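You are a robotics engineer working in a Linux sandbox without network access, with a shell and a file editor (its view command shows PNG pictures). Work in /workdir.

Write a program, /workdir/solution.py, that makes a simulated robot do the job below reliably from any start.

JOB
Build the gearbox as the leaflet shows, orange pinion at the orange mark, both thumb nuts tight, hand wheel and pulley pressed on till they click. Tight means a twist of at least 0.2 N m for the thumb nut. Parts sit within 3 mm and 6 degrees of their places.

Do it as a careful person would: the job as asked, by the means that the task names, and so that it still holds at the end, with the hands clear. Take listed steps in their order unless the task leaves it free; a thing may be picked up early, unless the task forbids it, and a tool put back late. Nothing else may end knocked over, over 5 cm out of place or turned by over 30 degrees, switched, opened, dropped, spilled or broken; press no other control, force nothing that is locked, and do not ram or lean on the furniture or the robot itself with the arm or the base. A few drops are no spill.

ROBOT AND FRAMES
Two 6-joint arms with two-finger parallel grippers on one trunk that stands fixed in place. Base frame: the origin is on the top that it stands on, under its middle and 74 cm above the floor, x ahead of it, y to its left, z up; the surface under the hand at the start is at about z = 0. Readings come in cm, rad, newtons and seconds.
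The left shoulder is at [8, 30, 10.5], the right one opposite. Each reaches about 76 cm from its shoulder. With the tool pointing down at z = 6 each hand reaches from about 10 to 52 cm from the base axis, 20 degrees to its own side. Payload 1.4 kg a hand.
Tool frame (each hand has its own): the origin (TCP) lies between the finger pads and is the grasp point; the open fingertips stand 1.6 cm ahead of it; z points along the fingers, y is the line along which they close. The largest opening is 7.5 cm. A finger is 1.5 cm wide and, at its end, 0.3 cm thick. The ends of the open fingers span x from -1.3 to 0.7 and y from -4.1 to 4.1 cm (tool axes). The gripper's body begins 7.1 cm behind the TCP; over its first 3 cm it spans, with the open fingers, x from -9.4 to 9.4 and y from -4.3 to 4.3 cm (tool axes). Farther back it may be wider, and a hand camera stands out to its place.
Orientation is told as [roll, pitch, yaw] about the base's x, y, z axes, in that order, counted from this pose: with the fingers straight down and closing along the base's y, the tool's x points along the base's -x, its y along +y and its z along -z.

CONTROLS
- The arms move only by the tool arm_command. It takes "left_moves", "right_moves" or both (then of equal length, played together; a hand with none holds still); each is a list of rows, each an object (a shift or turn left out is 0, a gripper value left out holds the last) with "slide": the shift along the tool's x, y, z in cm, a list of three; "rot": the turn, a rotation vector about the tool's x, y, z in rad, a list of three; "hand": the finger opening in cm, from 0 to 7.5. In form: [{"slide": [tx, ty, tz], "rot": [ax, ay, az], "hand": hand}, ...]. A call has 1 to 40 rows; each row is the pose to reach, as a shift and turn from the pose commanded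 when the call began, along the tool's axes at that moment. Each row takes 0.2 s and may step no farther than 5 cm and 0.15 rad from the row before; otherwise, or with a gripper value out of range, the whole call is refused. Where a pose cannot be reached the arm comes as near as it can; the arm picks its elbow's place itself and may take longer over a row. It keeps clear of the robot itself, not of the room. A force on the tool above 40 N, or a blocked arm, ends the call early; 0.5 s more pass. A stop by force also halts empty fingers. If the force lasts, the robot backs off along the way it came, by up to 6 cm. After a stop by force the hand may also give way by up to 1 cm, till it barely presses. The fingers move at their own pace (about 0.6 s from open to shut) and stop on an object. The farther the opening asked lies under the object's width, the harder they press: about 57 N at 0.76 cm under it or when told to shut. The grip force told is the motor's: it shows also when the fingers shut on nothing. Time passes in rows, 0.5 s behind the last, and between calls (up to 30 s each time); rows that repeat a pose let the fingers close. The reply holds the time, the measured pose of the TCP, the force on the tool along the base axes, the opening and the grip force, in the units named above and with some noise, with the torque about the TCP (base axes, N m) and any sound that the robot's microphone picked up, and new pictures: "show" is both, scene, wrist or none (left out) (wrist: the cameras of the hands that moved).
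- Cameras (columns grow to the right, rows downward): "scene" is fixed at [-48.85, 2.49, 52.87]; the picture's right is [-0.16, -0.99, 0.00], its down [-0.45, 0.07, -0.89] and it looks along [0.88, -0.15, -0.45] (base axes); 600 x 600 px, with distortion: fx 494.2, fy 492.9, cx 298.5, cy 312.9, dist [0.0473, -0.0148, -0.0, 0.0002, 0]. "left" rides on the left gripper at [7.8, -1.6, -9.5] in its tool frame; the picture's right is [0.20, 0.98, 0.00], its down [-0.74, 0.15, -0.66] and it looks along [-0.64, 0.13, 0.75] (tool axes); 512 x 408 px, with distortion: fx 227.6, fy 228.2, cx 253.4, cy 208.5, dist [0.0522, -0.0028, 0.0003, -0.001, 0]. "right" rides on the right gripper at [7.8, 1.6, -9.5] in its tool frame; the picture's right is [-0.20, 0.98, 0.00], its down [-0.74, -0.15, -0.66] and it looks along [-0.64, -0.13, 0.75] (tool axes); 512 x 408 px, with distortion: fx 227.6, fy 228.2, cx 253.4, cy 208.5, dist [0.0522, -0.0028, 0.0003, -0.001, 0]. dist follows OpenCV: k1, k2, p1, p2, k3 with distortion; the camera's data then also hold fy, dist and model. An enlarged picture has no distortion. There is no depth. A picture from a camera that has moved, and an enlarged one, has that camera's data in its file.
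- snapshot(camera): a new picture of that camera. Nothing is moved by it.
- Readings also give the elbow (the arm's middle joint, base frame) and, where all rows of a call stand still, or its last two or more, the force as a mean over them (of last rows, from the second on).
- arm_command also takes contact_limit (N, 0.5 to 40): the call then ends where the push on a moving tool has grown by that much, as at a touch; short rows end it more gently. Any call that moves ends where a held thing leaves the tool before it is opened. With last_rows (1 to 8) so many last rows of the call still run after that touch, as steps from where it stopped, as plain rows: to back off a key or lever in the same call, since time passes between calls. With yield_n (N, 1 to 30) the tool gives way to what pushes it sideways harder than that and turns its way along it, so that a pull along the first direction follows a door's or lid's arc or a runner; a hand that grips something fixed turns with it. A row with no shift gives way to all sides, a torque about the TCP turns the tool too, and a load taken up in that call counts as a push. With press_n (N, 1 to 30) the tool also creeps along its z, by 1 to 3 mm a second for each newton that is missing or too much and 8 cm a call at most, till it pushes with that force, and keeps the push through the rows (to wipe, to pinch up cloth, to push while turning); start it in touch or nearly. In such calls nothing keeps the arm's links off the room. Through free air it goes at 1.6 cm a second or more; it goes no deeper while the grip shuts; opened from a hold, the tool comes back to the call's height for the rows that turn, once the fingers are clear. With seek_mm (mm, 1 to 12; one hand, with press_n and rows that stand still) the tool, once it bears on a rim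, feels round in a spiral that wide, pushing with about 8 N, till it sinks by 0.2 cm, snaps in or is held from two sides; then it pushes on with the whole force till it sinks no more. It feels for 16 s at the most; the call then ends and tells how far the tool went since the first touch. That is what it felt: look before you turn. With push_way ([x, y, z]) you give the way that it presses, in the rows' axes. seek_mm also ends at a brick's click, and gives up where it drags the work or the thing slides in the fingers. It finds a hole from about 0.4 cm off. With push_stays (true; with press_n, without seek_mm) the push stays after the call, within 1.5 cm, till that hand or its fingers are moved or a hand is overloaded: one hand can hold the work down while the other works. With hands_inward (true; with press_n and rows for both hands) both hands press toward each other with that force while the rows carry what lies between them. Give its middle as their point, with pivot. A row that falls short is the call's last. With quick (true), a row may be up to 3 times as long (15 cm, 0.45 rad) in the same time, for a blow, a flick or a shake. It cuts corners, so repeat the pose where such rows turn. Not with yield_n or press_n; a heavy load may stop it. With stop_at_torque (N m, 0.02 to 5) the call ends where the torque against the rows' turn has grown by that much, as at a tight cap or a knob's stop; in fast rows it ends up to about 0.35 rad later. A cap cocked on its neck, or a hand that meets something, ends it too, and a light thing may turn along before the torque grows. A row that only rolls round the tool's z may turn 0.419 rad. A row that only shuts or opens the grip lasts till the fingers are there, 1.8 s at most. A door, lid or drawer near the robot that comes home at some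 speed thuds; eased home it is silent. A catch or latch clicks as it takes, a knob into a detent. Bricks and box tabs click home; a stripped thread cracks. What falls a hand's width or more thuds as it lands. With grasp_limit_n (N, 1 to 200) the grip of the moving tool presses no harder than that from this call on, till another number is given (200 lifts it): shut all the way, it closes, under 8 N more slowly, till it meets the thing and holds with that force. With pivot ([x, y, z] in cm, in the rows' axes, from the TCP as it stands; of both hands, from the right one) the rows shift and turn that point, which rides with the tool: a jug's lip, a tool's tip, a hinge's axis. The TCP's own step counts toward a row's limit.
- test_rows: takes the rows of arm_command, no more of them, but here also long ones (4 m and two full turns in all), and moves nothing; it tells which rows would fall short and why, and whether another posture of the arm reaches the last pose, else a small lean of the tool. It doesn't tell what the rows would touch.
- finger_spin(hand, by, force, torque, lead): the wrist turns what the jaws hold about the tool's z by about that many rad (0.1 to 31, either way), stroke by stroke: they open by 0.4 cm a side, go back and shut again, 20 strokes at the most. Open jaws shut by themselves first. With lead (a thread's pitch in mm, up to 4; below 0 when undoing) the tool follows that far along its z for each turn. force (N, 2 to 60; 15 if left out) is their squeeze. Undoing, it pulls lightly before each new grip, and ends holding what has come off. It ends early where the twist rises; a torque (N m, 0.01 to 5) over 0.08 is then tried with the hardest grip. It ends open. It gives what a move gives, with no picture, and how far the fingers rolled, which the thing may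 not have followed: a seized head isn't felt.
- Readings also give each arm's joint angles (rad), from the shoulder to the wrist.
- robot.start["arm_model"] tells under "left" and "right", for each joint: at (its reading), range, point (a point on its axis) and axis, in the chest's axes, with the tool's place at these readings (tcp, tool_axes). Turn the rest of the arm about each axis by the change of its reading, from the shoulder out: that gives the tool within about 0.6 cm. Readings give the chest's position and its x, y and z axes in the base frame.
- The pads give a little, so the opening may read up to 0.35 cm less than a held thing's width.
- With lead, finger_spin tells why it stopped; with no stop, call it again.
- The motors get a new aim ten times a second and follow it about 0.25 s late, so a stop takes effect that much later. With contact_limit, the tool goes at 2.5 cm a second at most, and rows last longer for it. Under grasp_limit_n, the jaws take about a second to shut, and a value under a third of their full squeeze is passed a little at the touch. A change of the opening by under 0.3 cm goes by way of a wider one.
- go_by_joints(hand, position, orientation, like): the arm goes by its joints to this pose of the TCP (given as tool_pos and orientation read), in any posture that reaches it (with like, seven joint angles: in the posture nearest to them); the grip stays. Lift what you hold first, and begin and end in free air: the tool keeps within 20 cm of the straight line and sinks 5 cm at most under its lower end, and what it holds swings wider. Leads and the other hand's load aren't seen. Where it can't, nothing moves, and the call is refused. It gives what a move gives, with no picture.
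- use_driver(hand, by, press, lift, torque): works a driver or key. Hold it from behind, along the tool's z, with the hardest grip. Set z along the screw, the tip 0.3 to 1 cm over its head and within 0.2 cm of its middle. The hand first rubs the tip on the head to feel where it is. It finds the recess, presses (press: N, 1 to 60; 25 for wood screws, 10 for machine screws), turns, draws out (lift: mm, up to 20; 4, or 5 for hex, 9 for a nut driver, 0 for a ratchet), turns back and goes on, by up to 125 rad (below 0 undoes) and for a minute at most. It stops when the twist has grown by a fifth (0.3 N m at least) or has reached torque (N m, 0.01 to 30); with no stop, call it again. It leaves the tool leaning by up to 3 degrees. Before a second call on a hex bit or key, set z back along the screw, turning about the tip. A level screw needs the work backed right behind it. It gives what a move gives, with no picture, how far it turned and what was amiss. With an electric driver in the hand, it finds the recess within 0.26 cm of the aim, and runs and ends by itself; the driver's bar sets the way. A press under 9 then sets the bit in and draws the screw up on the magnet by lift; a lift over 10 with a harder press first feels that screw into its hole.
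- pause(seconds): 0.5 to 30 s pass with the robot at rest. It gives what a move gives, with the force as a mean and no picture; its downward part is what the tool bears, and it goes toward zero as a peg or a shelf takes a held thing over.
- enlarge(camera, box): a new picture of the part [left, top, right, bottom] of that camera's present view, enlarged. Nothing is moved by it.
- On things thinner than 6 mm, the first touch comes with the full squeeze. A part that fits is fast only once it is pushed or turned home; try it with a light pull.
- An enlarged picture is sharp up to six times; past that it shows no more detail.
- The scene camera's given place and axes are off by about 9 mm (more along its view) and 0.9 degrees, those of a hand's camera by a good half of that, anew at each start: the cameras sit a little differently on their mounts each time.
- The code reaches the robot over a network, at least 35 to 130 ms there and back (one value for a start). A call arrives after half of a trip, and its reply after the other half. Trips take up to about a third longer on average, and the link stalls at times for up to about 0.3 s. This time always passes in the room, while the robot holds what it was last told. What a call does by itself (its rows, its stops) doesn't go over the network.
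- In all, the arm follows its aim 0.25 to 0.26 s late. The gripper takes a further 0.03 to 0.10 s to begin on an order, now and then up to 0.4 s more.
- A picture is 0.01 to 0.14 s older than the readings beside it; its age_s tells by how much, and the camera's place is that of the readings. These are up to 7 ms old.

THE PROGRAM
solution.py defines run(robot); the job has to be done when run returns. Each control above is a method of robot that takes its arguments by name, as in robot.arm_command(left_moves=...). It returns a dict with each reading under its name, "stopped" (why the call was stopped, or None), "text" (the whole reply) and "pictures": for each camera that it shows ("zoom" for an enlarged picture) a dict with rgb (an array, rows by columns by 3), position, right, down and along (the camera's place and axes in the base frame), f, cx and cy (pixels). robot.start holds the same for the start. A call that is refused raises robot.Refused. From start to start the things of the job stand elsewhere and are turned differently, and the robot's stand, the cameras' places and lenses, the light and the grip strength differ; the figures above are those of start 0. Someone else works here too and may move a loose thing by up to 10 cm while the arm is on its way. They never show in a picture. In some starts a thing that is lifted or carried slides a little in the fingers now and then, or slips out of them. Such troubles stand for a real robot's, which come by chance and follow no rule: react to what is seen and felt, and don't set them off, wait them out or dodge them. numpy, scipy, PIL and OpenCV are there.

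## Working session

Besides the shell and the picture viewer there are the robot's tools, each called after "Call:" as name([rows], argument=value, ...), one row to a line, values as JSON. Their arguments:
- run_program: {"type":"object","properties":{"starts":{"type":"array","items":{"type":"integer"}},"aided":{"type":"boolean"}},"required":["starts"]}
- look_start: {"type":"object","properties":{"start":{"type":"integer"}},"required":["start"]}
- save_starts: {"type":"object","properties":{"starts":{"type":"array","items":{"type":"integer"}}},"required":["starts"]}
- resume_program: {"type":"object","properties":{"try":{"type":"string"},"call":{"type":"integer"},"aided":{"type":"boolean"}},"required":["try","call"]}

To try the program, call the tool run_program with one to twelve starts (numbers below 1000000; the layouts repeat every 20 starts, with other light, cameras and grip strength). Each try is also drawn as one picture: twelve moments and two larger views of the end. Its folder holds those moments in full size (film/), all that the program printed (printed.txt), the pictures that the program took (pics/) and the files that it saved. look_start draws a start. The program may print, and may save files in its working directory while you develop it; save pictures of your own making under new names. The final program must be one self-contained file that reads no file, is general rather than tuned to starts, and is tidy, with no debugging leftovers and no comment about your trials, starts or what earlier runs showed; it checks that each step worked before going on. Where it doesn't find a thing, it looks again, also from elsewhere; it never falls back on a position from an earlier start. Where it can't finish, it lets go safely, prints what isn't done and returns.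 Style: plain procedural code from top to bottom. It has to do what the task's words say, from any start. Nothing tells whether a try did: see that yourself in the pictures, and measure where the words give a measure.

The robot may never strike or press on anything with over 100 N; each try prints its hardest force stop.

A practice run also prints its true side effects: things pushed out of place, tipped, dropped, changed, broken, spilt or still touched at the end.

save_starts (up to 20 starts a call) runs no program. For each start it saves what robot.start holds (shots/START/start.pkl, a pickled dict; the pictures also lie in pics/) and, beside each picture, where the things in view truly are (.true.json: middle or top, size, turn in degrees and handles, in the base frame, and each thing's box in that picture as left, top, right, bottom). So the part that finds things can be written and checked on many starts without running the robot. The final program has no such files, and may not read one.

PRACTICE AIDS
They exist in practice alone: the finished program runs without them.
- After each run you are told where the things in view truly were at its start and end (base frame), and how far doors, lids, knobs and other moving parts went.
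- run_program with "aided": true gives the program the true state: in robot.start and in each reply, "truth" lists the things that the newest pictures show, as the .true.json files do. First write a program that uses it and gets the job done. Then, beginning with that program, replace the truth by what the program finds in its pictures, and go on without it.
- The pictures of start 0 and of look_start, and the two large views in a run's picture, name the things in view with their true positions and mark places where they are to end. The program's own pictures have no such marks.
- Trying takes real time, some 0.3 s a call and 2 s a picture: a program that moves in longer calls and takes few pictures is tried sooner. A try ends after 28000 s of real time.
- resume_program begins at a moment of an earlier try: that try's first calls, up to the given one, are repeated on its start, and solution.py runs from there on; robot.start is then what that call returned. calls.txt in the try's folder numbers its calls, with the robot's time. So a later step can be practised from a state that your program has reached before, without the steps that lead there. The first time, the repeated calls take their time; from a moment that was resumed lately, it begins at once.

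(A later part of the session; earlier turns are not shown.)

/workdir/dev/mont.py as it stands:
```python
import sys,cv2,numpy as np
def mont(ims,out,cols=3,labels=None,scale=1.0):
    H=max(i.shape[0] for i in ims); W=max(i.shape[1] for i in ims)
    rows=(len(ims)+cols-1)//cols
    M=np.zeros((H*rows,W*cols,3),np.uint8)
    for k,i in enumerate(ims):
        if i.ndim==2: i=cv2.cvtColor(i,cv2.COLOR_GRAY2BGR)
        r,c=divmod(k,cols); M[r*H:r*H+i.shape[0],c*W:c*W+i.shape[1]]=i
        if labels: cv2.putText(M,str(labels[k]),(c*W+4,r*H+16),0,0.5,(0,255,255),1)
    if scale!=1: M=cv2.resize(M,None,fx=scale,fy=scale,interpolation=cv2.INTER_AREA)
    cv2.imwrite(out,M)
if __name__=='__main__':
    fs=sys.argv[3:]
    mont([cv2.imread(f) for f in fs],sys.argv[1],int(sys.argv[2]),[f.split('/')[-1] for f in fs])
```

```bash
cd /workdir; cat src/80_building.py
```

```text
# ------------------------------------------------------------------------------------- building
# A seat is a part's place on the base: x along the base, z of its foot, and the z of the mouth,
# where its foot first meets the hole or the post that takes it.

RELAY_COST = 3.0


def make_seat(kind, x, z, mouth, label):
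    return SimpleNamespace(kind=kind, x=x, z=z, mouth=mouth, label=label, thing=None, home=False, done=False)


def leaflet_steps():
    first, second, third, fourth = AXLE_X
    return ([make_seat(AXLE, x, 0.4, BUSHING_TOP, "axle %d" % (k + 1)) for k, x in enumerate(AXLE_X)]
            + [make_seat(SPACER, third, 1.8, AXLE_TOP, "spacer on axle 3"),
               make_seat(SPACER, fourth, 1.8, AXLE_TOP, "lower spacer on axle 4"),
               make_seat(SPACER, fourth, 3.0, AXLE_TOP, "upper spacer on axle 4"),
               make_seat(PINION, first, 1.8, AXLE_TOP, "pinion"),
               make_seat(DOUBLE_GEAR, second, 1.8, AXLE_TOP, "double gear on axle 2"),
               make_seat(DOUBLE_GEAR, third, 3.0, AXLE_TOP, "double gear on axle 3"),
               make_seat(SPACER, second, 4.2, AXLE_TOP, "spacer on axle 2"),
               make_seat(OUTPUT_GEAR, fourth, 4.2, AXLE_TOP, "output gear")]
            + [make_seat(SLEEVE, x, PLATE_TOP, STUD_TOP, "sleeve %d" % (k + 1)) for k, x in enumerate(STUD_X)]
            + [make_seat(COVER, 0.0, 5.45, STUD_TOP, "cover")]
            + [make_seat(NUT, x, 5.95, STUD_TOP, "thumb nut %d" % (k + 1)) for k, x in enumerate(STUD_X)]
            + [make_seat(PULLEY, fourth, 6.2, STUD_TOP, "pulley"), make_seat(WHEEL, first, 6.2, STUD_TOP, "hand wheel")])


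def seat_pose(seat, z=None):
    return world.base.pose @ pose((seat.x, 0, seat.z if z is None else z))


def seat_station(seat):
    return station(seat.kind, level(seat_pose(seat), seat.z), seat.mouth + 0.6 - seat.z)


def fetch(seat):
    """Picks up a part for the seat, by way of the table if another grip or the other arm suits it much better."""
    for _ in range(3):
        if not things_of(seat.kind, "loose"):
            search(things_of(seat.kind, "lost"))
        pairs = sorted(((arm, thing) for arm in world.arms for thing in things_of(seat.kind, "loose")),
                       key=lambda pair: abs(length((pair[1].pose - pair[0].stand)[:2, 3]) - 30))
        best, goal, relay = SimpleNamespace(cost=np.inf, tool=None), seat_station(seat), None
        for arm, thing in pairs:
            plan = best_grip(arm, thing, [station(thing.kind, thing.pose), goal], best.cost)
            best = best if plan.tool is None else plan
        for taker in world.arms if best.cost > RELAY_COST else ():
            last = best_grip(taker, pairs[0][1], [goal], best.cost - RELAY_COST)
            for giver, thing in pairs if last.tool is not None else ():
                first = best_grip(giver, thing, [station(thing.kind, thing.pose)], best.cost - RELAY_COST - last.cost)
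                for stop in resting_places(thing, (giver, taker)) if first.tool is not None else ():
                    cost = RELAY_COST + first.cost + last.cost + sum(
                        stop.weight * best_posture(plan.arm, thing, plan.grip, stop)[0] for plan in (first, last))
                    if cost < best.cost:
                        best, relay = SimpleNamespace(**{**vars(first), "cost": cost}), stop
        if best.tool is None:
            raise GiveUp("no hand can bring a " + seat.kind.name + " to its place")
        pick(best)
        if relay is None:
            return best.arm
        put_down(best.arm, [relay])
    raise Trouble("the " + seat.kind.name + " was handed about in vain")


def measure_base(view, skip, search=0.5):
    """Notes the base's pose as this picture shows it. Raises Trouble if it is not there."""
    held = [(view.arm.held.kind.shape, view.tool @ view.arm.grip)] if view.arm.held else []
    others = [(thing.kind.shape, thing.pose) for thing in standing_things(skip) if thing.holder is world.base]
    result = fit(view, BASE.shape, level(world.base.pose), (0.004, 0.004, 0.01, 0.3, 0.3, 0.08), search, others + held)
    dlog("  base found %.2f/%d" % (result.found, result.points), "moved mm", (result.pose - world.base.pose)[:3, 3] * 10, "turned %.2f" % (wrap(heading(result.pose) - heading(world.base.pose)) / DEG))  #D
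    if result.found < 0.3:
        world.base.state = "lost"
        raise Trouble("the base is not where it was")
    move_with(world.base, result.pose)
    return others + held + [(BASE.shape, result.pose)]


def look_at_seat(arm, seat, search=0.5):
    """Measures the held part and its seat in one picture. Gives the pose of the seat's mouth."""
    points = np.vstack([carry(foot_now(arm), seat.kind.hull), [seat_pose(seat, z)[:3, 3] for z in (seat.mouth, PLATE_TOP)]])
    view = look(arm, points, 1.8 + 2 * search)
    keep(view, "seat " + seat.label, base=world.base.pose, grip=arm.grip, kind=seat.kind.name, x=seat.x, things=[(t.kind.name, t.pose) for t in standing_things()])  #D
    measure_held(arm, view)
    others = measure_base(view, [], search)
    mouth = seat_pose(seat, seat.mouth)
    if seat.mouth == AXLE_TOP:
        others = [(shape, T) for shape, T in others if shape is not AXLE.shape or length((T - mouth)[:2, 3]) > 1]
        result = fit(view, AXLE.shape, seat_pose(seat, 0.4), (0.012, 0.012, 1e-3, 0.03, 0.03, 0.03), 0.15, others)
        dlog("  axle found %.2f/%d" % (result.found, result.points), "tip off mm", (carry(result.pose, (0, 0, 5.6)) - mouth[:3, 3]) * 10)  #D
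        if result.found > 0.3:
            mouth[:3, 3] = carry(result.pose, (0, 0, AXLE.height))
    return mouth


def height_over(arm, seat):
    return (foot_now(arm) - seat_pose(seat))[2, 3]


def enter(arm, seat):
    """Steers the held part over its seat and lowers it till its hole or its post has taken it."""
    stop = seat_station(seat)
    _, tool = best_posture(arm, arm.held, arm.grip, stop)
    if tool is None:
        put_down(arm, resting_places(arm.held, [arm]))
        raise Trouble("the seat is out of reach with this grip")
    world.attempted = (arm, tool)
    travel(arm, raised(arm, tool, tool[2, 3] + stop.rise + 2.2))
    mouth = look_at_seat(arm, seat, 1.0)
    travel(arm, raised(arm, over(arm, mouth, 0.8, tool), 0))
    for nearer, aside in ((0, 0), (0.13, 0), (-0.13, 0), (0, 0.12), (0, -0.12), (0.26, 0), (-0.26, 0)):
        settle(arm, over(arm, mouth, 0.5))
        mouth = look_at_seat(arm, seat)
        toward = (tool_now(arm) @ camera_in_tool(arm) - mouth)[:3, 3] * (1, 1, 0)
        toward /= length(toward)
        aim = shifted(mouth, nearer * toward + aside * np.cross((0, 0, 1), toward))
        for _ in range(3):
            miss = foot_now(arm) - aim
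            dlog("  hover miss mm", miss[:3, 3] * 10, "tilt", miss[:2, 2] / DEG)  #D
            if length(miss[:2, 3]) < 0.06 and length(miss[:2, 2]) < 1.5 * DEG:
                break
            settle(arm, over(arm, aim, 0.5))
        slide_to(arm, over(arm, aim, -0.85), 0.16, touching=True)
        dlog("  entered mm", (foot_now(arm) - mouth)[:3, 3] * 10, "F", world.last[arm.side + "_wrist_force"])  #D
        if (foot_now(arm) - mouth)[2, 3] < -0.45:
            return
        keep(look(arm, [mouth[:3, 3]], 4), "blocked")  #D
        slide_to(arm, over(arm, aim, 0.7), 0.5)
    raise Trouble("the " + seat.kind.name + " does not go in")


def work_home(arm, seat):
    """Pushes the held part down to its seat, and wiggles it where it sticks."""
    slide_to(arm, over(arm, seat_pose(seat), -0.35), 0.3, touching=True)
    dlog("  home mm", (foot_now(arm) - seat_pose(seat))[:3, 3] * 10, "F", world.last[arm.side + "_wrist_force"])  #D
    for size in (1.0, 1.6):
        height = height_over(arm, seat)
        if height < 0.22:
            return
        middle = over(arm, seat_pose(seat), height - 0.55) @ arm.grip
        twist = 0.0 if seat.kind is COVER else 0.1
        poses = [middle @ upright(0.12 * size * np.cos(a), 0.12 * size * np.sin(a), 0, twist * size * np.sin(a / 2))
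                 for a in np.linspace(0, 4 * np.pi, 21)]
        path = [joints_for(arm, T @ inverse(arm.grip), -0.05) for T in poses + [middle]]
        if all(joints is not None for joints in path):
            unstopped(follow(arm, path, touching=True))
        slide_to(arm, over(arm, seat_pose(seat), max(-0.35, height_over(arm, seat) - 0.9)), 0.3, touching=True)
        dlog("  wiggled mm", (foot_now(arm) - seat_pose(seat))[:3, 3] * 10, "F", world.last[arm.side + "_wrist_force"])  #D


def press_on(arm, seat):
    """Presses the held wheel or pulley down till it clicks."""
    home = over(arm, seat_pose(seat), 0)
    for beyond in np.arange(0.3, 1.9, 0.25):
        path = [joints_for(arm, shifted(home, (0, 0, -depth)), -0.05) for depth in (beyond - 0.12, beyond)]
        if any(joints is None for joints in path):
            break
        unstopped(follow(arm, path, touching=True))
        dlog("  press mm", (foot_now(arm) - seat_pose(seat))[:3, 3] * 10, "F", world.last[arm.side + "_wrist_force"], world.heard)  #D
        if "snap" in world.heard or "click" in world.heard:
            seat.home = True
            break


def measure_seated(arm, thing, margin=2.0, search=0.6):
    """Notes how high a part sits on its post. Tells whether the picture shows that."""
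    seat = next(seat for seat in world.seats if seat.thing is thing)
    view = look(arm, np.vstack([carry(thing.pose, thing.kind.hull), seat_pose(seat, PLATE_TOP)[:3, 3]]), margin + 1)
    keep(view, "seated " + seat.label, base=world.base.pose, kind=seat.kind.name, guess=thing.pose, things=[(t.kind.name, t.pose) for t in standing_things()])  #D
    measure_base(view, [])
    others, results = occluders([thing], thing.pose[:3, 3]), []
    for z in {round(z, 1) for z in (seat.z, (inverse(world.base.pose) @ thing.pose)[2, 3])}:
        guess = seat_pose(seat, z) @ upright(0, 0, 0, wrap(heading(thing.pose) - heading(world.base.pose)))
        results.append(fit_part(view, thing.kind, guess, (0.01, 0.01, 0.004, 0.04, 0.04, 0.5), search, others))
    best = max(results, key=lambda result: result.found)
    dlog("  seated", seat.label, "found %.2f/%d" % (best.found, best.points), "off mm", (inverse(seat_pose(seat)) @ best.pose)[:3, 3] * 10)  #D
    if best.found > 0.3:
        thing.pose = best.pose
    return best.found > 0.3


def seated_height(seat):
    return (inverse(seat_pose(seat)) @ seat.thing.pose)[2, 3]


def take_hold(seat):
    """Grips a part that sits on its post."""
    thing, best = seat.thing, SimpleNamespace(cost=np.inf, tool=None)
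    for arm in world.arms:
        plan = best_grip(arm, thing, [station(seat.kind, thing.pose, STUD_TOP - seat.z)], best.cost)
        best = best if plan.tool is None else plan
    if best.tool is None:
        raise GiveUp("no hand can get at the " + seat.label)
    reach_for(best, measure_seated)
    shut_on(best.arm, thing)
    return best.arm


def seat_part(arm, seat):
    """Brings the held part home on its post, lets it go and looks whether it sits."""
    if seat.kind in (WHEEL, PULLEY):
        press_on(arm, seat)
    elif seat.kind is not NUT:
        work_home(arm, seat)
    felt = height_over(arm, seat)
    let_go(arm, world.base, max(seat.mouth + 0.6, seat.z + seat.kind.height + 0.8 - seat.kind.low) - seat.z - felt)
    seat.thing.pose = seat_pose(seat, seat.z + max(felt, 0)) @ upright(0, 0, 0, wrap(heading(seat.thing.pose) - heading(world.base.pose)))
    measure_seated(arm, seat.thing)
    if seat.kind not in (WHEEL, PULLEY):
        seat.home = seated_height(seat) < (1.1 if seat.kind is NUT else 0.25) or felt < 0.12
    if not seat.home:
        raise Trouble("the " + seat.label + " is not home")
    if seat.kind is not NUT:
        seat.thing.pose = level(seat.thing.pose, seat.z)
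        seat.thing.pose[:3, 3] = seat_pose(seat)[:3, 3]


# ------------------------------------------------------------------------------------- screwing
# The wrist's torque reading includes the joints' friction, so it is taken against a stroke made
# with open fingers.

STROKE_STEP, FIRM_TWIST, TIGHT_TWIST = 0.1, 0.17, 0.4


def nut_strokes(arm, seat, lean):
    """The longest clockwise run of turns about the nut through which the hand can hold it."""
    grip, T, runs = grip_of(NUT, lean), level(seat_pose(seat), seat.z), [[]]
    hand, columns = hand_balls(arm, opening(NUT, 1.0), False), all_columns([seat.thing])
    for spin in np.arange(4 * np.pi, 0, -STROKE_STEP):
        tool = upright(*T[:3, 3], spin) @ inverse(grip)
        low, high = (joints_for(arm, shifted(tool, (0, 0, z)), 0.05) for z in (0, 1.5))
        if low is not None and high is not None and low[2] > -1.0 and room_at(arm, low, hand, columns)[0] > 0.25:
            runs[-1].append(spin)
        elif runs[-1]:
            runs.append([])
    longest = max(runs, key=len)
    spins = longest[max(0, (len(longest) - 31) // 2):][:31]
    return SimpleNamespace(arm=arm, thing=seat.thing, grip=grip, spins=spins, worth=len(spins) - (lean / (6 * DEG)) ** 2)


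def nut_tool(plan, spin):
    return upright(*plan.thing.pose[:3, 3], spin) @ inverse(plan.grip)


def turn_through(plan, spins, rest):
    """Turns the hand about the nut. Gives the twist that it reads at the end."""
    path = [joints_for(plan.arm, nut_tool(plan, spin), -0.1) for spin in spins]
    if any(joints is None for joints in path):
        raise Trouble("a pose is out of reach")
    return unstopped(follow(plan.arm, path, rest=rest, touching=True))[plan.arm.side + "_wrist_torque"][2]


def turn_back(plan, spin):
    set_fingers(plan.arm, opening(NUT, 1.0))
    turn_through(plan, np.linspace(spin, plan.spins[0], int((plan.spins[0] - spin) / 0.125) + 2), 1)


def screw_stroke(plan, idle):
    """One stroke with the nut in the fingers. Gives the last turn of the hand and the twist there."""
    spin, twist, spins = plan.spins[0], 0.0, plan.spins
    while spin > spins[-1] + 0.05 and twist < TIGHT_TWIST:
        steps = spin - STROKE_STEP * (np.arange(1, 4) if twist < FIRM_TWIST else np.array([0.7]))
        spin = max(steps[-1], spins[-1])
        twist = turn_through(plan, np.maximum(steps, spin), 2) - np.interp(spin, *idle)
        world.twists.append(twist)  #D
    return spin, twist


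def screw_down(seat):
    """Turns the nut down its stud, stroke by stroke, till it is tight on the cover."""
    plans = [nut_strokes(arm, seat, lean * DEG) for arm in world.arms for lean in (0, 8, -8, 16, 24)]
    plan = max(plans, key=lambda plan: plan.worth - 99 * (len(plan.spins) < 7) - 6 * sum(arm is plan.arm for arm, _ in world.failures))
    if len(plan.spins) < 7:
        raise GiveUp("no hand can turn the " + seat.label)
    arm, plan.tool = plan.arm, nut_tool(plan, plan.spins[0])
    dlog("screw", arm.side, len(plan.spins), "lean %.0f" % (np.arccos(-plan.grip[2, 2]) / DEG))  #D
    reach_for(plan, measure_seated)
    marks = list(range(0, len(plan.spins) - 1, 3))
    idle = [(plan.spins[:mark + 4][-1], turn_through(plan, plan.spins[mark + 1:mark + 4], 2)) for mark in marks]
    idle, turned_by = np.transpose(idle[::-1]), 0.0
    dlog("  idle", idle[1][::-1])  #D
    turn_back(plan, plan.spins[-1])
    while turned_by < 60:
        measure_seated(arm, seat.thing, 0.8, 0.3)
        settle(arm, nut_tool(plan, plan.spins[0]))
        set_fingers(arm, 0)
        if abs(arm.gap - NUT.width + 0.1) > 0.4:
            raise Trouble("the fingers missed the " + seat.label)
        world.twists = []  #D
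        spin, twist = screw_stroke(plan, idle)
        turned_by += plan.spins[0] - spin
        dlog("  stroke %.1f" % turned_by, np.array(world.twists), "F", world.last[arm.side + "_wrist_force"])  #D
        arm.aim, arm.way = arm.q + BAND_MIDDLE, np.zeros(6)
        if twist >= TIGHT_TWIST:
            set_fingers(arm, opening(NUT, 1.0))
            lift(arm, 2.5)
            if measure_seated(arm, seat.thing) and seated_height(seat) > 0.25:
                raise Trouble("the " + seat.label + " binds above the cover")
            return
        turn_back(plan, spin)
    raise Trouble("the " + seat.label + " does not get tight")


# -------------------------------------------------------------------------------------- the job

def recover():
    """After trouble: notes what has left the fingers, and draws a low hand up."""
    if world.attempted:
        world.failures.append(world.attempted)
    for arm in world.arms:
        arm.aim, arm.way = arm.q + BAND_MIDDLE, np.zeros(6)
        thing = arm.held
        if thing and thing.holder is world.base:
            thing.state, arm.held = "built", None
        elif thing and not holding(arm):
            thing.pose, thing.state, arm.held = level(foot_now(arm)), "lost", None
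        if thing and not arm.held or not arm.held and arm.gap < 3.0 and tool_now(arm)[2, 3] < 9:
            set_fingers(arm, opening(thing.kind, 0.8) if thing else arm.gap + 0.6)
        lowest = moved_balls(tool_now(arm), hand_balls(arm, arm.gap))[:, 2].min()
        if lowest < STUD_TOP + 0.8:
            try:
                lift(arm, STUD_TOP + 1 - lowest)
            except Trouble:
                continue


def build(seat):
    """Does one step of the leaflet, and tries again in another way after trouble."""
    world.failures, world.heard = [], ""
    for _ in range(9):
        world.attempted = None
        try:
            if world.base.state == "lost":
                search([world.base])
            if seat.thing is None:
                arm = next((arm for arm in world.arms if arm.held), None) or fetch(seat)
                enter(arm, seat)
                seat.thing, arm.held.holder = arm.held, world.base
                seat_part(arm, seat)
            elif not seat.home:
                seat_part(take_hold(seat), seat)
            if seat.kind is NUT:
                screw_down(seat)
            seat.done = True
            return
        except (Trouble, world.robot.Refused) as trouble:
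            say("!", seat.label + ":", trouble)  #D
            last_trouble = trouble
            recover()
    raise GiveUp(seat.label + ": " + str(last_trouble))


def clear_hands():
    """Sets down what a hand still holds, and draws both arms in."""
    for arm in world.arms:
        for _ in range(3):
            try:
                if arm.held:
                    put_down(arm, resting_places(arm.held, [arm]))
                if tool_now(arm)[2, 3] < 17:
                    swing = max((arm.home[0], arm.q[0]), key=lambda swing: room_at(
                        arm, tucked(arm, swing, 5), hand_balls(arm, arm.gap), all_columns())[0])
                    travel(arm, tucked(arm, swing, 5))
                break
            except (Trouble, world.robot.Refused):
                recover()


def make_thing(kind, T=None, holder=None):
    """A thing is lost, loose, held, built or fixed. Its holder is the base or the rack that it stands in."""
    return SimpleNamespace(kind=kind, pose=np.eye(4) if T is None else T, state="lost", holder=holder, seen=False)


def begin(robot):
    world.robot, world.dice, world.seats = robot, np.random.default_rng(1), leaflet_steps()
    world.robot = Tap(robot)  #D
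    world.arms = [make_arm(side, robot.start) for side in STANDS]
    world.base, world.rack, world.rest, world.cover = (make_thing(kind) for kind in (BASE, RACK, REST, COVER))
    world.things = ([world.base, world.rack, world.rest, world.cover]
                    + [make_thing(AXLE, pose((x, 0, 0.4)), world.rack) for x in RACK_X]
                    + [make_thing(seat.kind) for seat in world.seats if seat.kind in ROUND_PARTS])
    world.boards, world.mistakes, world.failures, world.attempted, world.heard = [], [], [], None, ""


def run(robot):
    begin(robot)
    try:
        survey() if not resumed(robot) else None  #D
        survey()  #C
        for seat in world.seats:
            if seat.done: continue  #D
            save_state(); dlog("==", seat.label, "cpu %.0f" % time.process_time())  #D
            build(seat)
    except (GiveUp, Trouble, robot.Refused) as trouble:
        print("Stopped:", trouble)
    clear_hands()
    undone = [seat.label for seat in world.seats if not seat.done]
    print("Not done: " + ", ".join(undone) if undone else "The gearbox is built.")
    say("cpu %.0f" % time.process_time())  #D
```

Call:
run_program(starts=[60,61,62])

```text
start 60: the program ran to its end; ended at 791 s after 444 calls; force stops 0; side effects: none; picture: runs/019_start60/film.png
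truly, at the start (base frame, cm): gearbox base middle [30.7, -25.3, 3.7], turned 43.0 degrees; steel axle middle [15.3, 13.7, 3.2], turned -39.0 degrees; steel axle middle [18.1, 11.4, 3.2], turned -39.0 degrees; steel axle middle [20.9, 9.2, 3.2], turned -39.0 degrees; steel axle middle [23.6, 6.9, 3.2], turned -39.0 degrees; short spacer middle [18.7, -4.1, 0.6], turned -7.0 degrees; short spacer middle [29.4, 8.9, 0.6], turned 175.0 degrees; short spacer middle [27.0, 2.5, 0.6], turned 134.0 degrees; pillar sleeve middle [29.4, -11.0, 2.0], turned 107.0 degrees; pillar sleeve middle [17.1, 4.0, 2.0], turned -80.0 degrees; input pinion middle [41.2, -30.1, 2.8], turned -1.0 degrees; double gear middle [47.4, -23.6, 1.2], turned -53.0 degrees; double gear middle [57.8, -23.4, 1.2], turned -55.0 degrees; output gear middle [53.0, -32.3, 1.6], turned 167.0 degrees; acrylic cover middle [40.8, -6.1, 1.9], turned -50.0 degrees; thumb nut middle [51.4, -17.1, 0.7], turned -4.0 degrees
truly, at the end (base frame, cm): gearbox base middle [30.7, -25.3, 3.7], turned 43.0 degrees; steel axle middle [32.0, -24.1, 3.2], turned -36.0 degrees; steel axle middle [29.3, -26.5, 3.2], turned -43.0 degrees; short spacer middle [32.0, -24.1, 2.4], turned -36.0 degrees; short spacer middle [34.6, -21.6, 3.6], turned 34.0 degrees; short spacer middle [29.3, -26.5, 4.8], turned 48.0 degrees; short spacer middle [34.6, -21.6, 2.4], turned 124.0 degrees; pillar sleeve middle [23.3, -32.2, 3.4], turned 110.0 degrees; pillar sleeve middle [38.1, -18.3, 3.4], turned -119.0 degrees; input pinion middle [26.6, -29.0, 4.6], turned 52.0 degrees; double gear middle [29.3, -26.5, 3.0], turned -52.0 degrees; double gear middle [32.0, -24.1, 4.2], turned -137.0 degrees; output gear middle [34.7, -21.5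, 5.8], turned 76.0 degrees; acrylic cover middle [40.8, -6.1, 1.9], turned -49.0 degrees; thumb nut middle [51.4, -17.1, 0.7], turned -4.0 degrees; thumb nut middle [62.7, -19.1, 0.7], turned -88.0 degrees
[83 151s] ! axle 2: there is no clear way
[105 194s] ! axle 3: there is no clear way
[259 463s] ! double gear on axle 3: the double gear is not where it was
[291 519s] ! spacer on axle 2: the spacer is not where it was
[431 764s] ! cover: the base is not where it was
[442 784s] ! cover: the seat is out of reach with this grip
Stopped: no hand can bring a cover to its place
Not done: cover, thumb nut 1, thumb nut 2, pulley, hand wheel
[444 791s] cpu 72

start 61: the program ran to its end; ended at 388 s after 238 calls; force stops 0; side effects: none; picture: runs/019_start61/film.png
truly, at the start (base frame, cm): gearbox base middle [20.9, 2.5, 3.7], turned -30.0 degrees; steel axle middle [41.0, 40.7, 3.2], turned -91.0 degrees; steel axle middle [41.0, 37.1, 3.2], turned -91.0 degrees; steel axle middle [40.9, 33.5, 3.2], turned -91.0 degrees; steel axle middle [40.9, 29.9, 3.2], turned -91.0 degrees; short spacer middle [32.1, 18.8, 0.6], turned 75.0 degrees; short spacer middle [50.7, 31.6, 0.6], turned 1.0 degrees; short spacer middle [25.8, 18.0, 0.6], turned -146.0 degrees; pillar sleeve middle [40.7, 22.2, 2.0], turned -95.0 degrees; pillar sleeve middle [45.1, 19.3, 2.0], turned 65.0 degrees; input pinion middle [21.2, -14.6, 2.8], turned 138.0 degrees; double gear middle [36.7, -12.3, 1.2], turned -172.0 degrees; double gear middle [36.8, -23.5, 1.2], turned 44.0 degrees; output gear middle [15.3, -21.6, 1.6], turned -63.0 degrees; acrylic cover middle [46.5, 3.8, 1.9], turned -97.0 degrees; thumb nut middle [47.3, -13.7, 0.7], turned -6.0 degrees
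truly, at the end (base frame, cm): gearbox base middle [20.9, 2.5, 3.7], turned -30.0 degrees; steel axle middle [16.2, 5.3, 3.2], turned -178.0 degrees; steel axle middle [19.3, 3.4, 3.2], turned -179.0 degrees; steel axle middle [23.5, 3.4, 1.8], turned 26.0 degrees; steel axle middle [41.0, 29.9, 3.2], turned -90.0 degrees; short spacer middle [33.8, 51.9, 0.6], turned -11.0 degrees; short spacer middle [32.1, 18.8, 0.6], turned 75.0 degrees; short spacer middle [50.7, 31.6, 0.6], turned 1.0 degrees; short spacer middle [25.8, 18.0, 0.6], turned -146.0 degrees; pillar sleeve middle [40.7, 22.2, 2.0], turned -95.0 degrees; pillar sleeve middle [45.1, 19.3, 2.0], turned 65.0 degrees; input pinion middle [21.2, -14.6, 2.8], turned 138.0 degrees; double gear middle [36.7, -12.3, 1.2], turned -172.0 degrees; double gear middle [36.8, -23.5, 1.2], turned 44.0 degrees; output gear middle [15.3, -21.6, 1.6], turned -63.0 degrees; acrylic cover middle [46.5, 3.8, 1.9], turned -97.0 degrees
[168 272s] ! axle 3: the axle does not go in
[214 345s] ! axle 3: the axle 3 is not home
[224 358s] ! axle 3: the fingers missed the axle
[235 379s] ! axle 3: the fingers missed the axle
Stopped: no hand can get at the axle 3
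Not done: axle 3, axle 4, spacer on axle 3, lower spacer on axle 4, upper spacer on axle 4, pinion, double gear on axle 2, double gear on axle 3, spacer on axle 2, output gear, sleeve 1, sleeve 2, cover, thumb nut 1, thumb nut 2, pulley, hand wheel
[238 388s] cpu 31

start 62: the program crashed; ended at 854 s after 476 calls; force stops 0; side effects: gb pillar0 is still touched; picture: runs/019_start62/film.png
truly, at the start (base frame, cm): gearbox base middle [31.0, -22.5, 3.7], turned 58.0 degrees; steel axle middle [14.9, 12.5, 3.2], turned -36.0 degrees; steel axle middle [17.8, 10.4, 3.2], turned -36.0 degrees; steel axle middle [20.7, 8.2, 3.2], turned -36.0 degrees; steel axle middle [23.6, 6.1, 3.2], turned -36.0 degrees; short spacer middle [3.3, 16.2, 0.6], turned 66.0 degrees; short spacer middle [29.5, 9.1, 0.6], turned -135.0 degrees; short spacer middle [29.5, 13.5, 0.6], turned -45.0 degrees; short spacer middle [20.7, -6.2, 0.6], turned 1.0 degrees; pillar sleeve middle [-1.2, 14.9, 2.0], turned -127.0 degrees; pillar sleeve middle [12.3, 7.3, 2.0], turned 122.0 degrees; input pinion middle [42.5, -29.1, 2.8], turned -167.0 degrees; double gear middle [49.1, -25.8, 1.2], turned -45.0 degrees; double gear middle [54.8, -29.8, 1.2], turned 129.0 degrees; output gear middle [47.7, -39.2, 1.6], turned -119.0 degrees; acrylic cover middle [40.3, -6.4, 1.9], turned -45.0 degrees
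truly, at the end (base frame, cm): gearbox base middle [31.0, -22.5, 3.7], turned 58.0 degrees; steel axle middle [30.0, -24.1, 3.2], turned -110.0 degrees; steel axle middle [31.9, -20.9, 3.2], turned -90.0 degrees; short spacer middle [33.8, -17.9, 3.6], turned -166.0 degrees; short spacer middle [33.8, -17.9, 2.4], turned -168.0 degrees; short spacer middle [30.0, -24.1, 4.8], turned -88.0 degrees; short spacer middle [31.9, -21.0, 2.4], turned -12.0 degrees; pillar sleeve middle [-1.3, 14.8, 10.6], turned -126.0 degrees; pillar sleeve middle [25.5, -31.2, 3.4], turned -21.0 degrees; input pinion middle [28.0, -27.1, 4.6], turned -117.0 degrees; double gear middle [30.0, -24.1, 3.0], turned -8.0 degrees; double gear middle [31.9, -20.9, 4.2], turned 94.0 degrees; output gear middle [33.8, -18.0, 5.8], turned -83.0 degrees; acrylic cover middle [40.3, -6.4, 1.9], turned -45.0 degrees; thumb nut middle [51.3, -18.7, 0.7], turned -2.0 degrees; thumb nut middle [57.7, -19.9, 0.7], turned 4.0 degrees
[220 398s] ! upper spacer on axle 4: the spacer is not where it was
[354 630s] ! spacer on axle 2: the spacer is not where it was
[464 824s] ! sleeve 2: there is no clear way
[464 824s] ! sleeve 2: there is no clear way
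[465 834s] ! sleeve 2: row 13 steps farther than a row can; nothing moved
[474 852s] ! sleeve 2: there is no clear way
Traceback (most recent call last):
  File "solution.py", line 1975, in run
    build(seat)
    ~~~~~^^^^^^
  File "solution.py", line 1920, in build
    enter(arm, seat)
    ~~~~~^^^^^^^^^^^
  File "solution.py", line 1688, in enter
    put_down(arm, resting_places(arm.held, [arm]))
    ~~~~~~~~^^^^^^^^^^^^^^^^^^^^^^^^^^^^^^^^^^^^^^
  File "solution.py", line 1560, in put_down
    cost, tool, stop = min(choices, key=lambda choice: choice[0] + stops.index(choice[2]), default=(np.inf, None, None))
                       ~~~^^^^^^^^^^^^^^^^^^^^^^^^^^^^^^^^^^^^^^^^^^^^^^^^^^^^^^^^^^^^^^^^^^^^^^^^^^^^^^^^^^^^^^^^^^^^^^
  File "solution.py", line 1560, in <lambda>
    cost, tool, stop = min(choices, key=lambda choice: choice[0] + stops.index(choice[2]), default=(np.inf, None, None))
                                                                   ~~~~~~~~~~~^^^^^^^^^^^
ValueError: The truth value of an array with more than one element is ambiguous. Use a.any() or a.all()
```

```bash
cd /workdir; cut -c1-210 runs/019_start61/dlog.txt | head -150
```

```text
[14 19s] leaflets [(2.46, array([49.31,  6.77]), -93), (2.23, array([19.14,  8.87]), 150), (2.17, array([69.52, 29.08]), -173)]
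[26 34s] calibrated left True [1 0] [-0.12  0.2   0.09 -1.3   0.3  -3.85] [ 0.1   0.44 -0.37] [20.78  2.68]
[26 34s] calibrated right True [1 2] [ 0.81  0.35 -0.07 -2.64  3.05 -2.26] [-0.88  0.58  0.27] [20.78  2.68]
[26 34s] leaflets [(2.97, array([53.5,  7. ]), -90), (2.42, array([ 53.39, -60.04]), -100), (2.31, array([50., 60.]), 0)]
[59 90s] calibrated left True [2 2 1 2 2 2 2 3 2 2] [-0.41  0.36  0.67 -1.55 -0.18 -4.49] [ 0.02  0.52 -0.16] [20.87  2.69]
[59 90s] calibrated right True [2 1 2 2 1 2 4 2 1 1] [ 0.83  0.39 -0.21 -2.47  3.41 -2.15] [-0.78  0.6   0.22] [20.87  2.69]
[59 90s] cover 0.92 [46.11  3.76] 82.5
[59 90s] rack [(1.72, array([39.58, 35.02]), 85), (1.49, array([ 37., -47.]), 90)]
[59 90s]    spacer 0.85 [array([25.76, 18.19])] 20
[59 90s]    spacer 0.84 [array([32.06, 18.97])] 19
[59 90s]    spacer 0.69 [array([34.29, 52.19])] 8
[59 90s]    spacer 0.76 [array([51.09, 31.44])] 10
[59 90s]    sleeve 0.72 [array([40.43, 22.06])] 13
[59 90s]    sleeve 0.71 [array([44.9 , 19.43])] 13
[59 90s]    pinion 0.86 [array([ 21.26, -14.46])] 12
[59 90s]    double gear 0.87 [array([ 36.62, -12.26])] 14
[59 90s]    double gear 0.75 [array([ 36.78, -23.37])] 8
[59 90s]    output gear 0.80 [array([ 15.12, -21.33])] 11
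[59 90s]    thumb nut 0.84 [array([ 47.17, -13.61])] 15
[59 90s]    thumb nut 0.79 [array([ 44.16, -23.3 ])] 12
[59 90s]    hand wheel 0.78 [array([ 62.58, -20.99])] 9
[59 90s]    pulley 0.83 [array([ 44.04, -33.01])] 11
[59 90s] leaflets [(2.77, array([54.,  7.]), -90), (2.51, array([ 53.88, -60.13]), -100), (2.39, array([49.89, 60.32]), 2)]
[59 90s] == axle 1 cpu 18
[59 90s] pick axle left cost 0.7 lean 0 [40.05 40.4   0.4 ]
[61 105s]   rack found 0.36/255 moved mm [9.81 1.98 3.48]
[61 105s]   stand axle found 0.70/91 match 1.00 moved mm [-0.05  0.25 -0.01] z 0.76
[64 109s]   rack found 0.63/201 moved mm [ 4.47  0.43 -1.6 ]
[64 109s]   stand axle found 0.88/89 match 1.00 moved mm [-0.21 -0.19 -0.02] z 0.61
[66 112s]   at grip, off mm [-0.22  0.39 -1.6 ] F [6.9, 2.3, 0.7]
[67 114s]   shut: gap 0.67 grip N 56.4
[71 124s]   held axle found 0.48/44 wide 0.55 moved mm [ 0.36 -1.34  0.34] tilt [-0.44  0.59] wide [-0.13 -0.8   1.52] [-0.8   0.92]
[71 124s]   base found 0.91/259 moved mm [0.24 0.78 0.36] turned 0.02
[74 127s]   held axle found 0.56/59 wide 0.67 moved mm [ 0.26  0.22 -0.13] tilt [-1.89 -1.56] wide [ 1.88 -1.51 -4.54] [-0.65 -2.79]
[74 127s]   base found 0.89/198 moved mm [-0.24 -0.38 -0.23] turned 0.08
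[74 127s]   hover miss mm [2.13 1.98 3.61] tilt [-1.71 -1.26]
[75 129s]   hover miss mm [0.4  0.81 4.51] tilt [-0.01 -0.16]
[76 131s]   hover miss mm [-0.17 -0.33  6.7 ] tilt [-0.16  0.15]
[77 134s]   entered mm [ 0.24 -0.46 -8.73] F [-1.6, -0.3, 2.5]
[78 135s]   home mm [ 0.74 -0.46 -0.89] F [1.9, -1.6, 5.6]
[81 138s]   base found 0.84/204 moved mm [-0.89 -0.37  0.12] turned -0.28
[81 138s]   seated axle 1 found 0.84/90 off mm [-0.07 -0.1  -1.73]
[81 138s] == axle 2 cpu 21
[81 138s] pick axle left cost 0.8 lean 0 [41.06 37.06  0.6 ]
[83 146s]   rack found 0.82/265 moved mm [ 1.21  0.19 -0.25]
[83 146s]   stand axle found 0.57/91 match 1.00 moved mm [ 0.37 -0.46 -0.01] z 0.57
[86 149s]   rack found 0.80/214 moved mm [0.42 0.29 0.52]
[86 149s]   stand axle found 0.81/89 match 1.00 moved mm [-0.47  0.39 -0.02] z 0.63
[88 152s]   at grip, off mm [-0.98  0.17 -0.39] F [-3.2, -0.9, 1.5]
[89 154s]   shut: gap 0.67 grip N 56.1
[92 160s]   held axle found 0.35/46 wide 0.44 moved mm [-0.74  1.35  0.34] tilt [ 0.32 -0.62] wide [-0.86  1.19 -7.69] [ 2.42 -3.48]
[92 160s]   base found 0.90/210 moved mm [1.55 0.92 0.19] turned 0.26
[95 164s]   held axle found 0.70/47 wide 0.55 moved mm [ 0.68 -1.34 -0.26] tilt [-1.48  0.87] wide [-2.49  2.33 -2.34] [-0.02 -0.78]
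[95 164s]   base found 0.89/151 moved mm [-0.6  -0.8  -0.34] turned -0.03
[95 164s]   hover miss mm [3.37 0.17 6.41] tilt [-1.36  1.08]
[96 166s]   hover miss mm [0.99 0.13 3.67] tilt [-0.11 -0.12]
[97 168s]   hover miss mm [ 0.78 -0.4   6.18] tilt [-0.18  0.16]
[99 172s]   entered mm [-0.25 -0.35 -8.22] F [-0.7, 0.9, 1.6]
[100 174s]   home mm [-0.14 -0.64 -0.19] F [0.9, -1.9, 6.6]
[103 177s]   base found 0.83/167 moved mm [-0.08  0.41 -0.08] turned 0.02
[103 177s]   seated axle 2 found 0.79/66 off mm [-0.09 -0.21 -2.11]
[103 177s] == axle 3 cpu 24
[103 177s] pick axle left cost 0.7 lean 0 [41.15 33.5   0.6 ]
[105 183s]   rack found 0.81/256 moved mm [-0.34 -0.82 -0.3 ]
[105 183s]   stand axle found 0.57/91 match 1.00 moved mm [ 0.43 -0.73 -0.01] z 0.57
[108 187s]   rack found 0.81/236 moved mm [-0.12  0.77  0.19]
[108 187s]   stand axle found 0.71/90 match 1.00 moved mm [-0.43  0.73 -0.02] z 0.59
[110 190s]   at grip, off mm [ 0.57 -0.13  1.29] F [0.2, -1.7, 2.0]
[111 192s]   shut: gap 0.70 grip N 56.0
[114 198s]   held axle found 0.76/49 wide 0.76 moved mm [ 0.38 -0.4  -0.02] tilt [-1.45  1.37] wide [ 0.22 -0.26  0.33] [-1.59  1.43]
[114 198s]   base found 0.98/162 moved mm [ 0.55 -0.43  0.02] turned -0.01
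[117 202s]   held axle found 0.47/68 wide 0.66 moved mm [-0.16  0.09 -0.02] tilt [-0.71 -1.32] wide [-3.55  2.54 -2.42] [ 2.37 -0.63]
[117 202s]   base found 0.88/118 moved mm [-0.11 -0.42 -0.1 ] turned -0.02
[117 202s]   hover miss mm [-3.04  2.12  2.24] tilt [ 2.34 -0.53]
[118 204s]   hover miss mm [-0.37 -1.51  3.93] tilt [0.48 0.12]
[119 205s]   hover miss mm [0.95 1.14 5.23] tilt [-0.11 -0.43]
[121 209s]   entered mm [ 1.06 -1.44 -2.16] F [0.1, -2.0, 4.6]
[125 212s]   held axle found 0.70/60 wide 0.68 moved mm [-0.19  0.19 -0.29] tilt [-0.47 -0.25] wide [ 0.67 -0.45 -2.01] [ 0.12 -0.7 ]
[125 212s]   base found 0.88/134 moved mm [ 0.02 -0.02  0.13] turned 0.00
[125 212s]   hover miss mm [ 2.88 -4.68  6.35] tilt [-0.46 -0.23]
[126 214s]   hover miss mm [-0.33  2.82  4.95] tilt [0.25 0.05]
[127 216s]   hover miss mm [-0.01 -1.    6.3 ] tilt [0.  0.3]
[129 220s]   entered mm [-1.16  0.16 -2.99] F [1.8, -3.8, 9.3]
[133 224s]   held axle found 0.48/56 wide 0.50 moved mm [ 0.28 -0.37 -0.1 ] tilt [-0.06  0.85] wide [ 0.99 -0.75  0.59] [-1.76  1.54]
[133 224s]   base found 0.90/123 moved mm [-0.17  0.07 -0.35] turned 0.01
[133 224s]   hover miss mm [-0.44  0.12  4.16] tilt [-0.    0.92]
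[134 226s]   entered mm [ 0.83 -0.56 -2.75] F [1.8, -0.2, 6.8]
[138 229s]   held axle found 0.63/59 wide 0.63 moved mm [-1.29  1.03  0.12] tilt [ 1.65 -1.08] wide [-1.34  1.06  0.15] [ 1.69 -1.27]
[138 229s]   base found 0.87/123 moved mm [ 0.15 -0.16  0.04] turned -0.03
[138 229s]   hover miss mm [-1.89  2.78  1.89] tilt [ 1.66 -1.01]
[139 231s]   hover miss mm [-1.06  0.69  5.39] tilt [-0.01 -0.23]
[140 233s]   hover miss mm [1.53 0.69 5.97] tilt [-0.13  0.31]
[142 238s]   entered mm [-1.66 -1.29 -2.78] F [0.0, -1.1, 6.8]
[146 241s]   held axle found 0.52/63 wide 0.39 moved mm [-1.57  1.02  0.28] tilt [ 1.35 -1.36] wide [-2.59  0.25 -0.61] [0.86 0.04]
[146 241s]   base found 0.89/122 moved mm [-0.12 -0.12 -0.38] turned 0.02
[146 241s]   hover miss mm [-1.56  1.21  1.5 ] tilt [ 1.38 -1.29]
[147 243s]   hover miss mm [ 0.63 -1.01  6.88] tilt [0.01 0.34]
[148 245s]   hover miss mm [-1.3  -0.04  4.43] tilt [-0.04  0.03]
[150 249s]   entered mm [ 0.1   1.56 -2.13] F [0.9, -3.1, 8.3]
[154 252s]   held axle found 0.45/65 wide 0.48 moved mm [-0.68  0.67  0.3 ] tilt [-0.23 -0.95] wide [-0.72  0.71  0.18] [-0.02 -1.14]
[154 252s]   base found 0.92/132 moved mm [-0.18  0.01  0.23] turned -0.03
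[154 252s]   hover miss mm [ 4.05 -1.43  5.52] tilt [-0.16 -0.86]
[155 254s]   hover miss mm [-1.25 -0.73  4.87] tilt [-0.29  0.32]
[156 256s]   hover miss mm [-0.37 -0.48  5.01] tilt [0.18 0.15]
[158 260s]   entered mm [-2.06  2.74 -2.46] F [1.2, -3.8, 9.6]
[162 263s]   held axle found 0.39/79 wide 0.50 moved mm [-0.39  0.35 -0.02] tilt [-0.26 -0.49] wide [ 0.91 -0.55 -2.76] [ 1.39 -1.6 ]
[162 263s]   base found 0.92/139 moved mm [-0.01  0.03 -0.21] turned 0.02
[162 263s]   hover miss mm [-0.67 -0.85  5.7 ] tilt [-0.17 -0.39]
[163 265s]   hover miss mm [-0.31  1.45  3.76] tilt [ 0.11 -0.47]
[164 267s]   hover miss mm [ 0.64 -0.89  6.95] tilt [-0.2   0.15]
[166 271s]   entered mm [ 1.55  0.66 -1.79] F [0.3, 1.6, 6.9]
[168 272s] ! axle 3: the axle does not go in
[171 277s]   held axle found 0.21/61 wide 0.30 moved mm [ 1.32 -1.87 -0.59] tilt [-0.94  1.4 ] wide [ 2.32 -3.34 -3.21] [-0.42  0.05]
[171 277s]   base found 0.93/257 moved mm [-0.19  0.55  1.22] turned -0.01
[174 280s]   held axle found 0.38/77 wide 0.39 moved mm [-1.37 -0.34  0.03] tilt [ 0.06 -0.59] wide [-0.91 -1.08 -1.53] [ 0.71 -1.54]
[174 280s]   base found 0.85/200 moved mm [ 0.24 -0.38 -0.37] turned -0.09
[174 280s]   hover miss mm [-1.78 -0.69  6.97] tilt [ 0.13 -0.52]
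[175 282s]   hover miss mm [-0.65  0.64  3.8 ] tilt [-0.23 -0.08]
[176 284s]   hover miss mm [-0.07 -1.54  5.1 ] tilt [-0.11  0.13]
[178 288s]   entered mm [ 0.23 -0.23 -3.05] F [1.6, -4.2, 8.2]
[182 292s]   held axle found 0.38/77 wide 0.29 moved mm [ 0.6  -0.67 -0.15] tilt [-0.96  1.15] wide [-4.76  5.46  0.42] [-0.19  2.  ]
[182 292s]   base found 0.84/198 moved mm [-0.31  0.27 -0.06] turned -0.04
[182 292s]   hover miss mm [ 2.73 -2.16  6.5 ] tilt [-0.97  1.28]
[183 294s]   hover miss mm [ 0.47 -1.89  5.56] tilt [-0.19 -0.05]
[184 295s]   hover miss mm [-1.19  0.16  2.87] tilt [-0.03 -0.25]
[186 300s]   entered mm [-0.38  1.38 -2.95] F [-1.1, -1.1, 5.1]
[190 303s]   held axle found 0.30/76 wide 0.42 moved mm [ 1.13  0.92 -0.13] tilt [-0.94 -0.89] wide [-0.91  5.11 -0.52] [ 0.39 -1.33]
[190 303s]   base found 0.85/195 moved mm [0.38 0.01 0.15] turned 0.02
[190 303s]   hover miss mm [-1.16  0.7   4.44] tilt [-0.87 -0.81]
[191 305s]   hover miss mm [ 1.51 -1.12  6.15] tilt [-0.15 -0.02]
[192 307s]   hover miss mm [-1.16 -0.22  4.33] tilt [0.12 0.06]
[194 311s]   entered mm [ 1.55 -0.67 -3.4 ] F [-1.4, -1.1, 5.4]
[198 314s]   held axle found 0.31/77 wide 0.43 moved mm [-0.13  0.84  0.  ] tilt [-0.04 -0.62] wide [ 1.83 -2.9   0.67] [-0.64  0.8 ]
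[198 314s]   base found 0.87/203 moved mm [-0.11 -0.12 -0.03] turned 0.05
[198 314s]   hover miss mm [ 2.78 -1.32  5.59] tilt [-0.02 -0.48]
[199 316s]   hover miss mm [-0.04 -0.54  3.44] tilt [-0.1  -0.37]
[200 319s]   entered mm [-2.47  0.7  -3.54] F [0.8, -3.8, 7.6]
[204 322s]   held axle found 0.28/78 wide 0.31 moved mm [-0.35  1.04  0.05] tilt [-0.03 -0.39] wide [ 0.5  -0.44 -2.65] [ 1.23 -2.38]
[204 322s]   base found 0.84/215 moved mm [-0.23 -0.29  0.09] turned -0.03
[204 322s]   hover miss mm [-2.08 -1.45  8.83] tilt [-0.03 -0.23]
[205 324s]   hover miss mm [ 0.13 -0.56  5.39] tilt [-0.22  0.02]
[206 326s]   entered mm [ 3.9  -1.19 -7.45] F [-0.7, -1.9, 3.6]
[207 328s]   home mm [ 3.71 -1.56  6.26] F [2.6, -1.5, 11.1]
[209 335s]   wiggled mm [ 3.51 -2.07  6.23] F [0.2, 0.9, 8.6]
[211 342s]   wiggled mm [ 3.92 -2.2   6.54] F [2.6, -2.6, 10.1]
[214 345s]   base found 0.89/173 moved mm [ 0.83 -0.39 -0.41] turned -0.02
[214 345s]   seated axle 3 found 0.13/92 off mm [ 0.58  1.42 -0.79]
[214 345s] ! axle 3: the axle 3 is not home
[218 351s]   base found 0.91/148 moved mm [ 0.1   0.46 -0.31] turned 0.07
[218 351s]   seated axle 3 found 0.32/90 off mm [-0.01 -0.03 -1.48]
```

View /workdir/runs/019_start61/film.png

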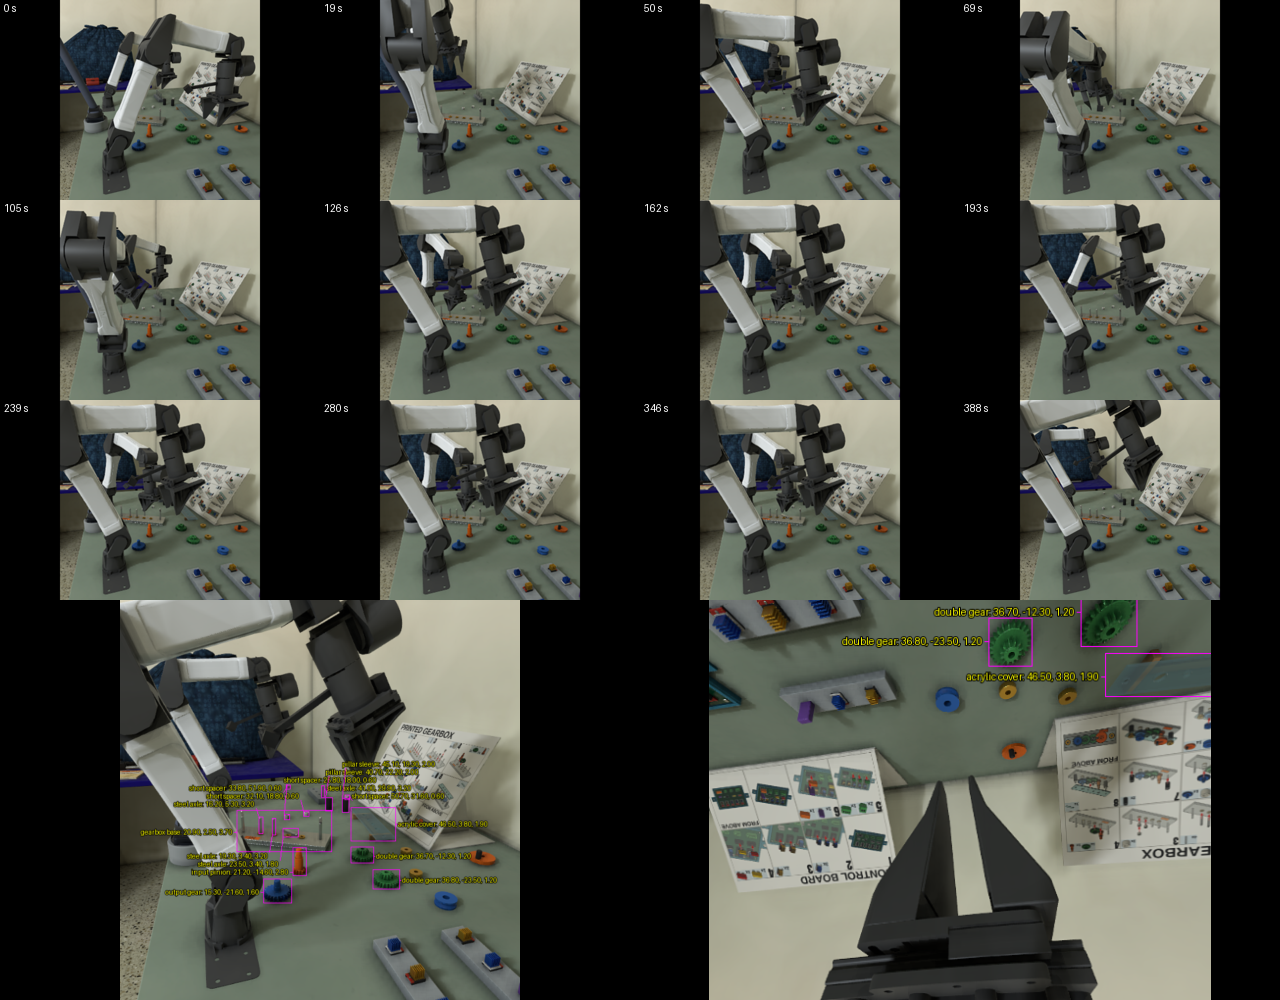

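```bash
cd /workdir; cat dev/dv.py; ls runs/019_start61/v | sed -n '30,90p' | tr '\n' ' '; ls runs/019_start61 | tr '\n' ' '
```

```text
# offline helpers
import sys,glob,pickle,time
sys.path.insert(0,'/workdir/dev')
for _f in sorted(glob.glob('/workdir/src/*.py')): exec(compile(open(_f).read(),_f,'exec'))
from mont import mont
np.set_printoptions(precision=3,suppress=True,linewidth=170)
def bgr(v,k=1,gamma=.75):
    im=(255*(v.rgb[...,::-1]/255.)**gamma).astype(np.uint8)
    return im if k==1 else cv2.resize(im,None,fx=k,fy=k,interpolation=cv2.INTER_CUBIC)
def dots(im,uv,col=(0,0,255),k=1,r=12):
    for x,y in uv:
        if abs(x)<1e4 and abs(y)<1e4: cv2.circle(im,(int(((x+.5)*k-.5)*16),int(((y+.5)*k-.5)*16)),r,col,-1,cv2.LINE_AA,4)
    return im
def loadv(pat):
    out=[]
    for f in sorted(glob.glob('/workdir/runs/'+pat+'.pkl')):
        d=pickle.load(open(f,'rb')); d['rgb']=cv2.imdecode(d['rgb'],1); out.append(SimpleNamespace(layers={},file=f,**d))
    return out
ALLK={k.name:k for k in (BASE,RACK,REST,AXLE,SPACER,SLEEVE,PINION,DOUBLE_GEAR,OUTPUT_GEAR,COVER,NUT,WHEEL,PULLEY)}
def keep(*a,**k): pass
def dlog(*a): pass
say=dlog
0030_stand_axle.pkl 0031_seat_axle_1.pkl 0032_seat_axle_1.pkl 0033_seated_axle_1.pkl 0034_stand_axle.pkl 0035_stand_axle.pkl 0036_seat_axle_2.pkl 0037_seat_axle_2.pkl 0038_seated_axle_2.pkl 0039_stand_axle.pkl 0040_stand_axle.pkl 0041_seat_axle_3.pkl 0042_seat_axle_3.pkl 0043_blocked.pkl 0044_seat_axle_3.pkl 0045_blocked.pkl 0046_seat_axle_3.pkl 0047_blocked.pkl 0048_seat_axle_3.pkl 0049_blocked.pkl 0050_seat_axle_3.pkl 0051_blocked.pkl 0052_seat_axle_3.pkl 0053_blocked.pkl 0054_seat_axle_3.pkl 0055_blocked.pkl 0056_seat_axle_3.pkl 0057_seat_axle_3.pkl 0058_blocked.pkl 0059_seat_axle_3.pkl 0060_blocked.pkl 0061_seat_axle_3.pkl 0062_blocked.pkl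 0063_seat_axle_3.pkl 0064_blocked.pkl 0065_seat_axle_3.pkl 0066_seated_axle_3.pkl 0067_seated_axle_3.pkl 0068_seated_axle_3.pkl 0069_seated_axle_3.pkl 0070_seated_axle_3.pkl calls.txt dlog.txt film film.png maps.pkl pics printed.txt solution.py state103.pkl state59.pkl state81.pkl v 
```

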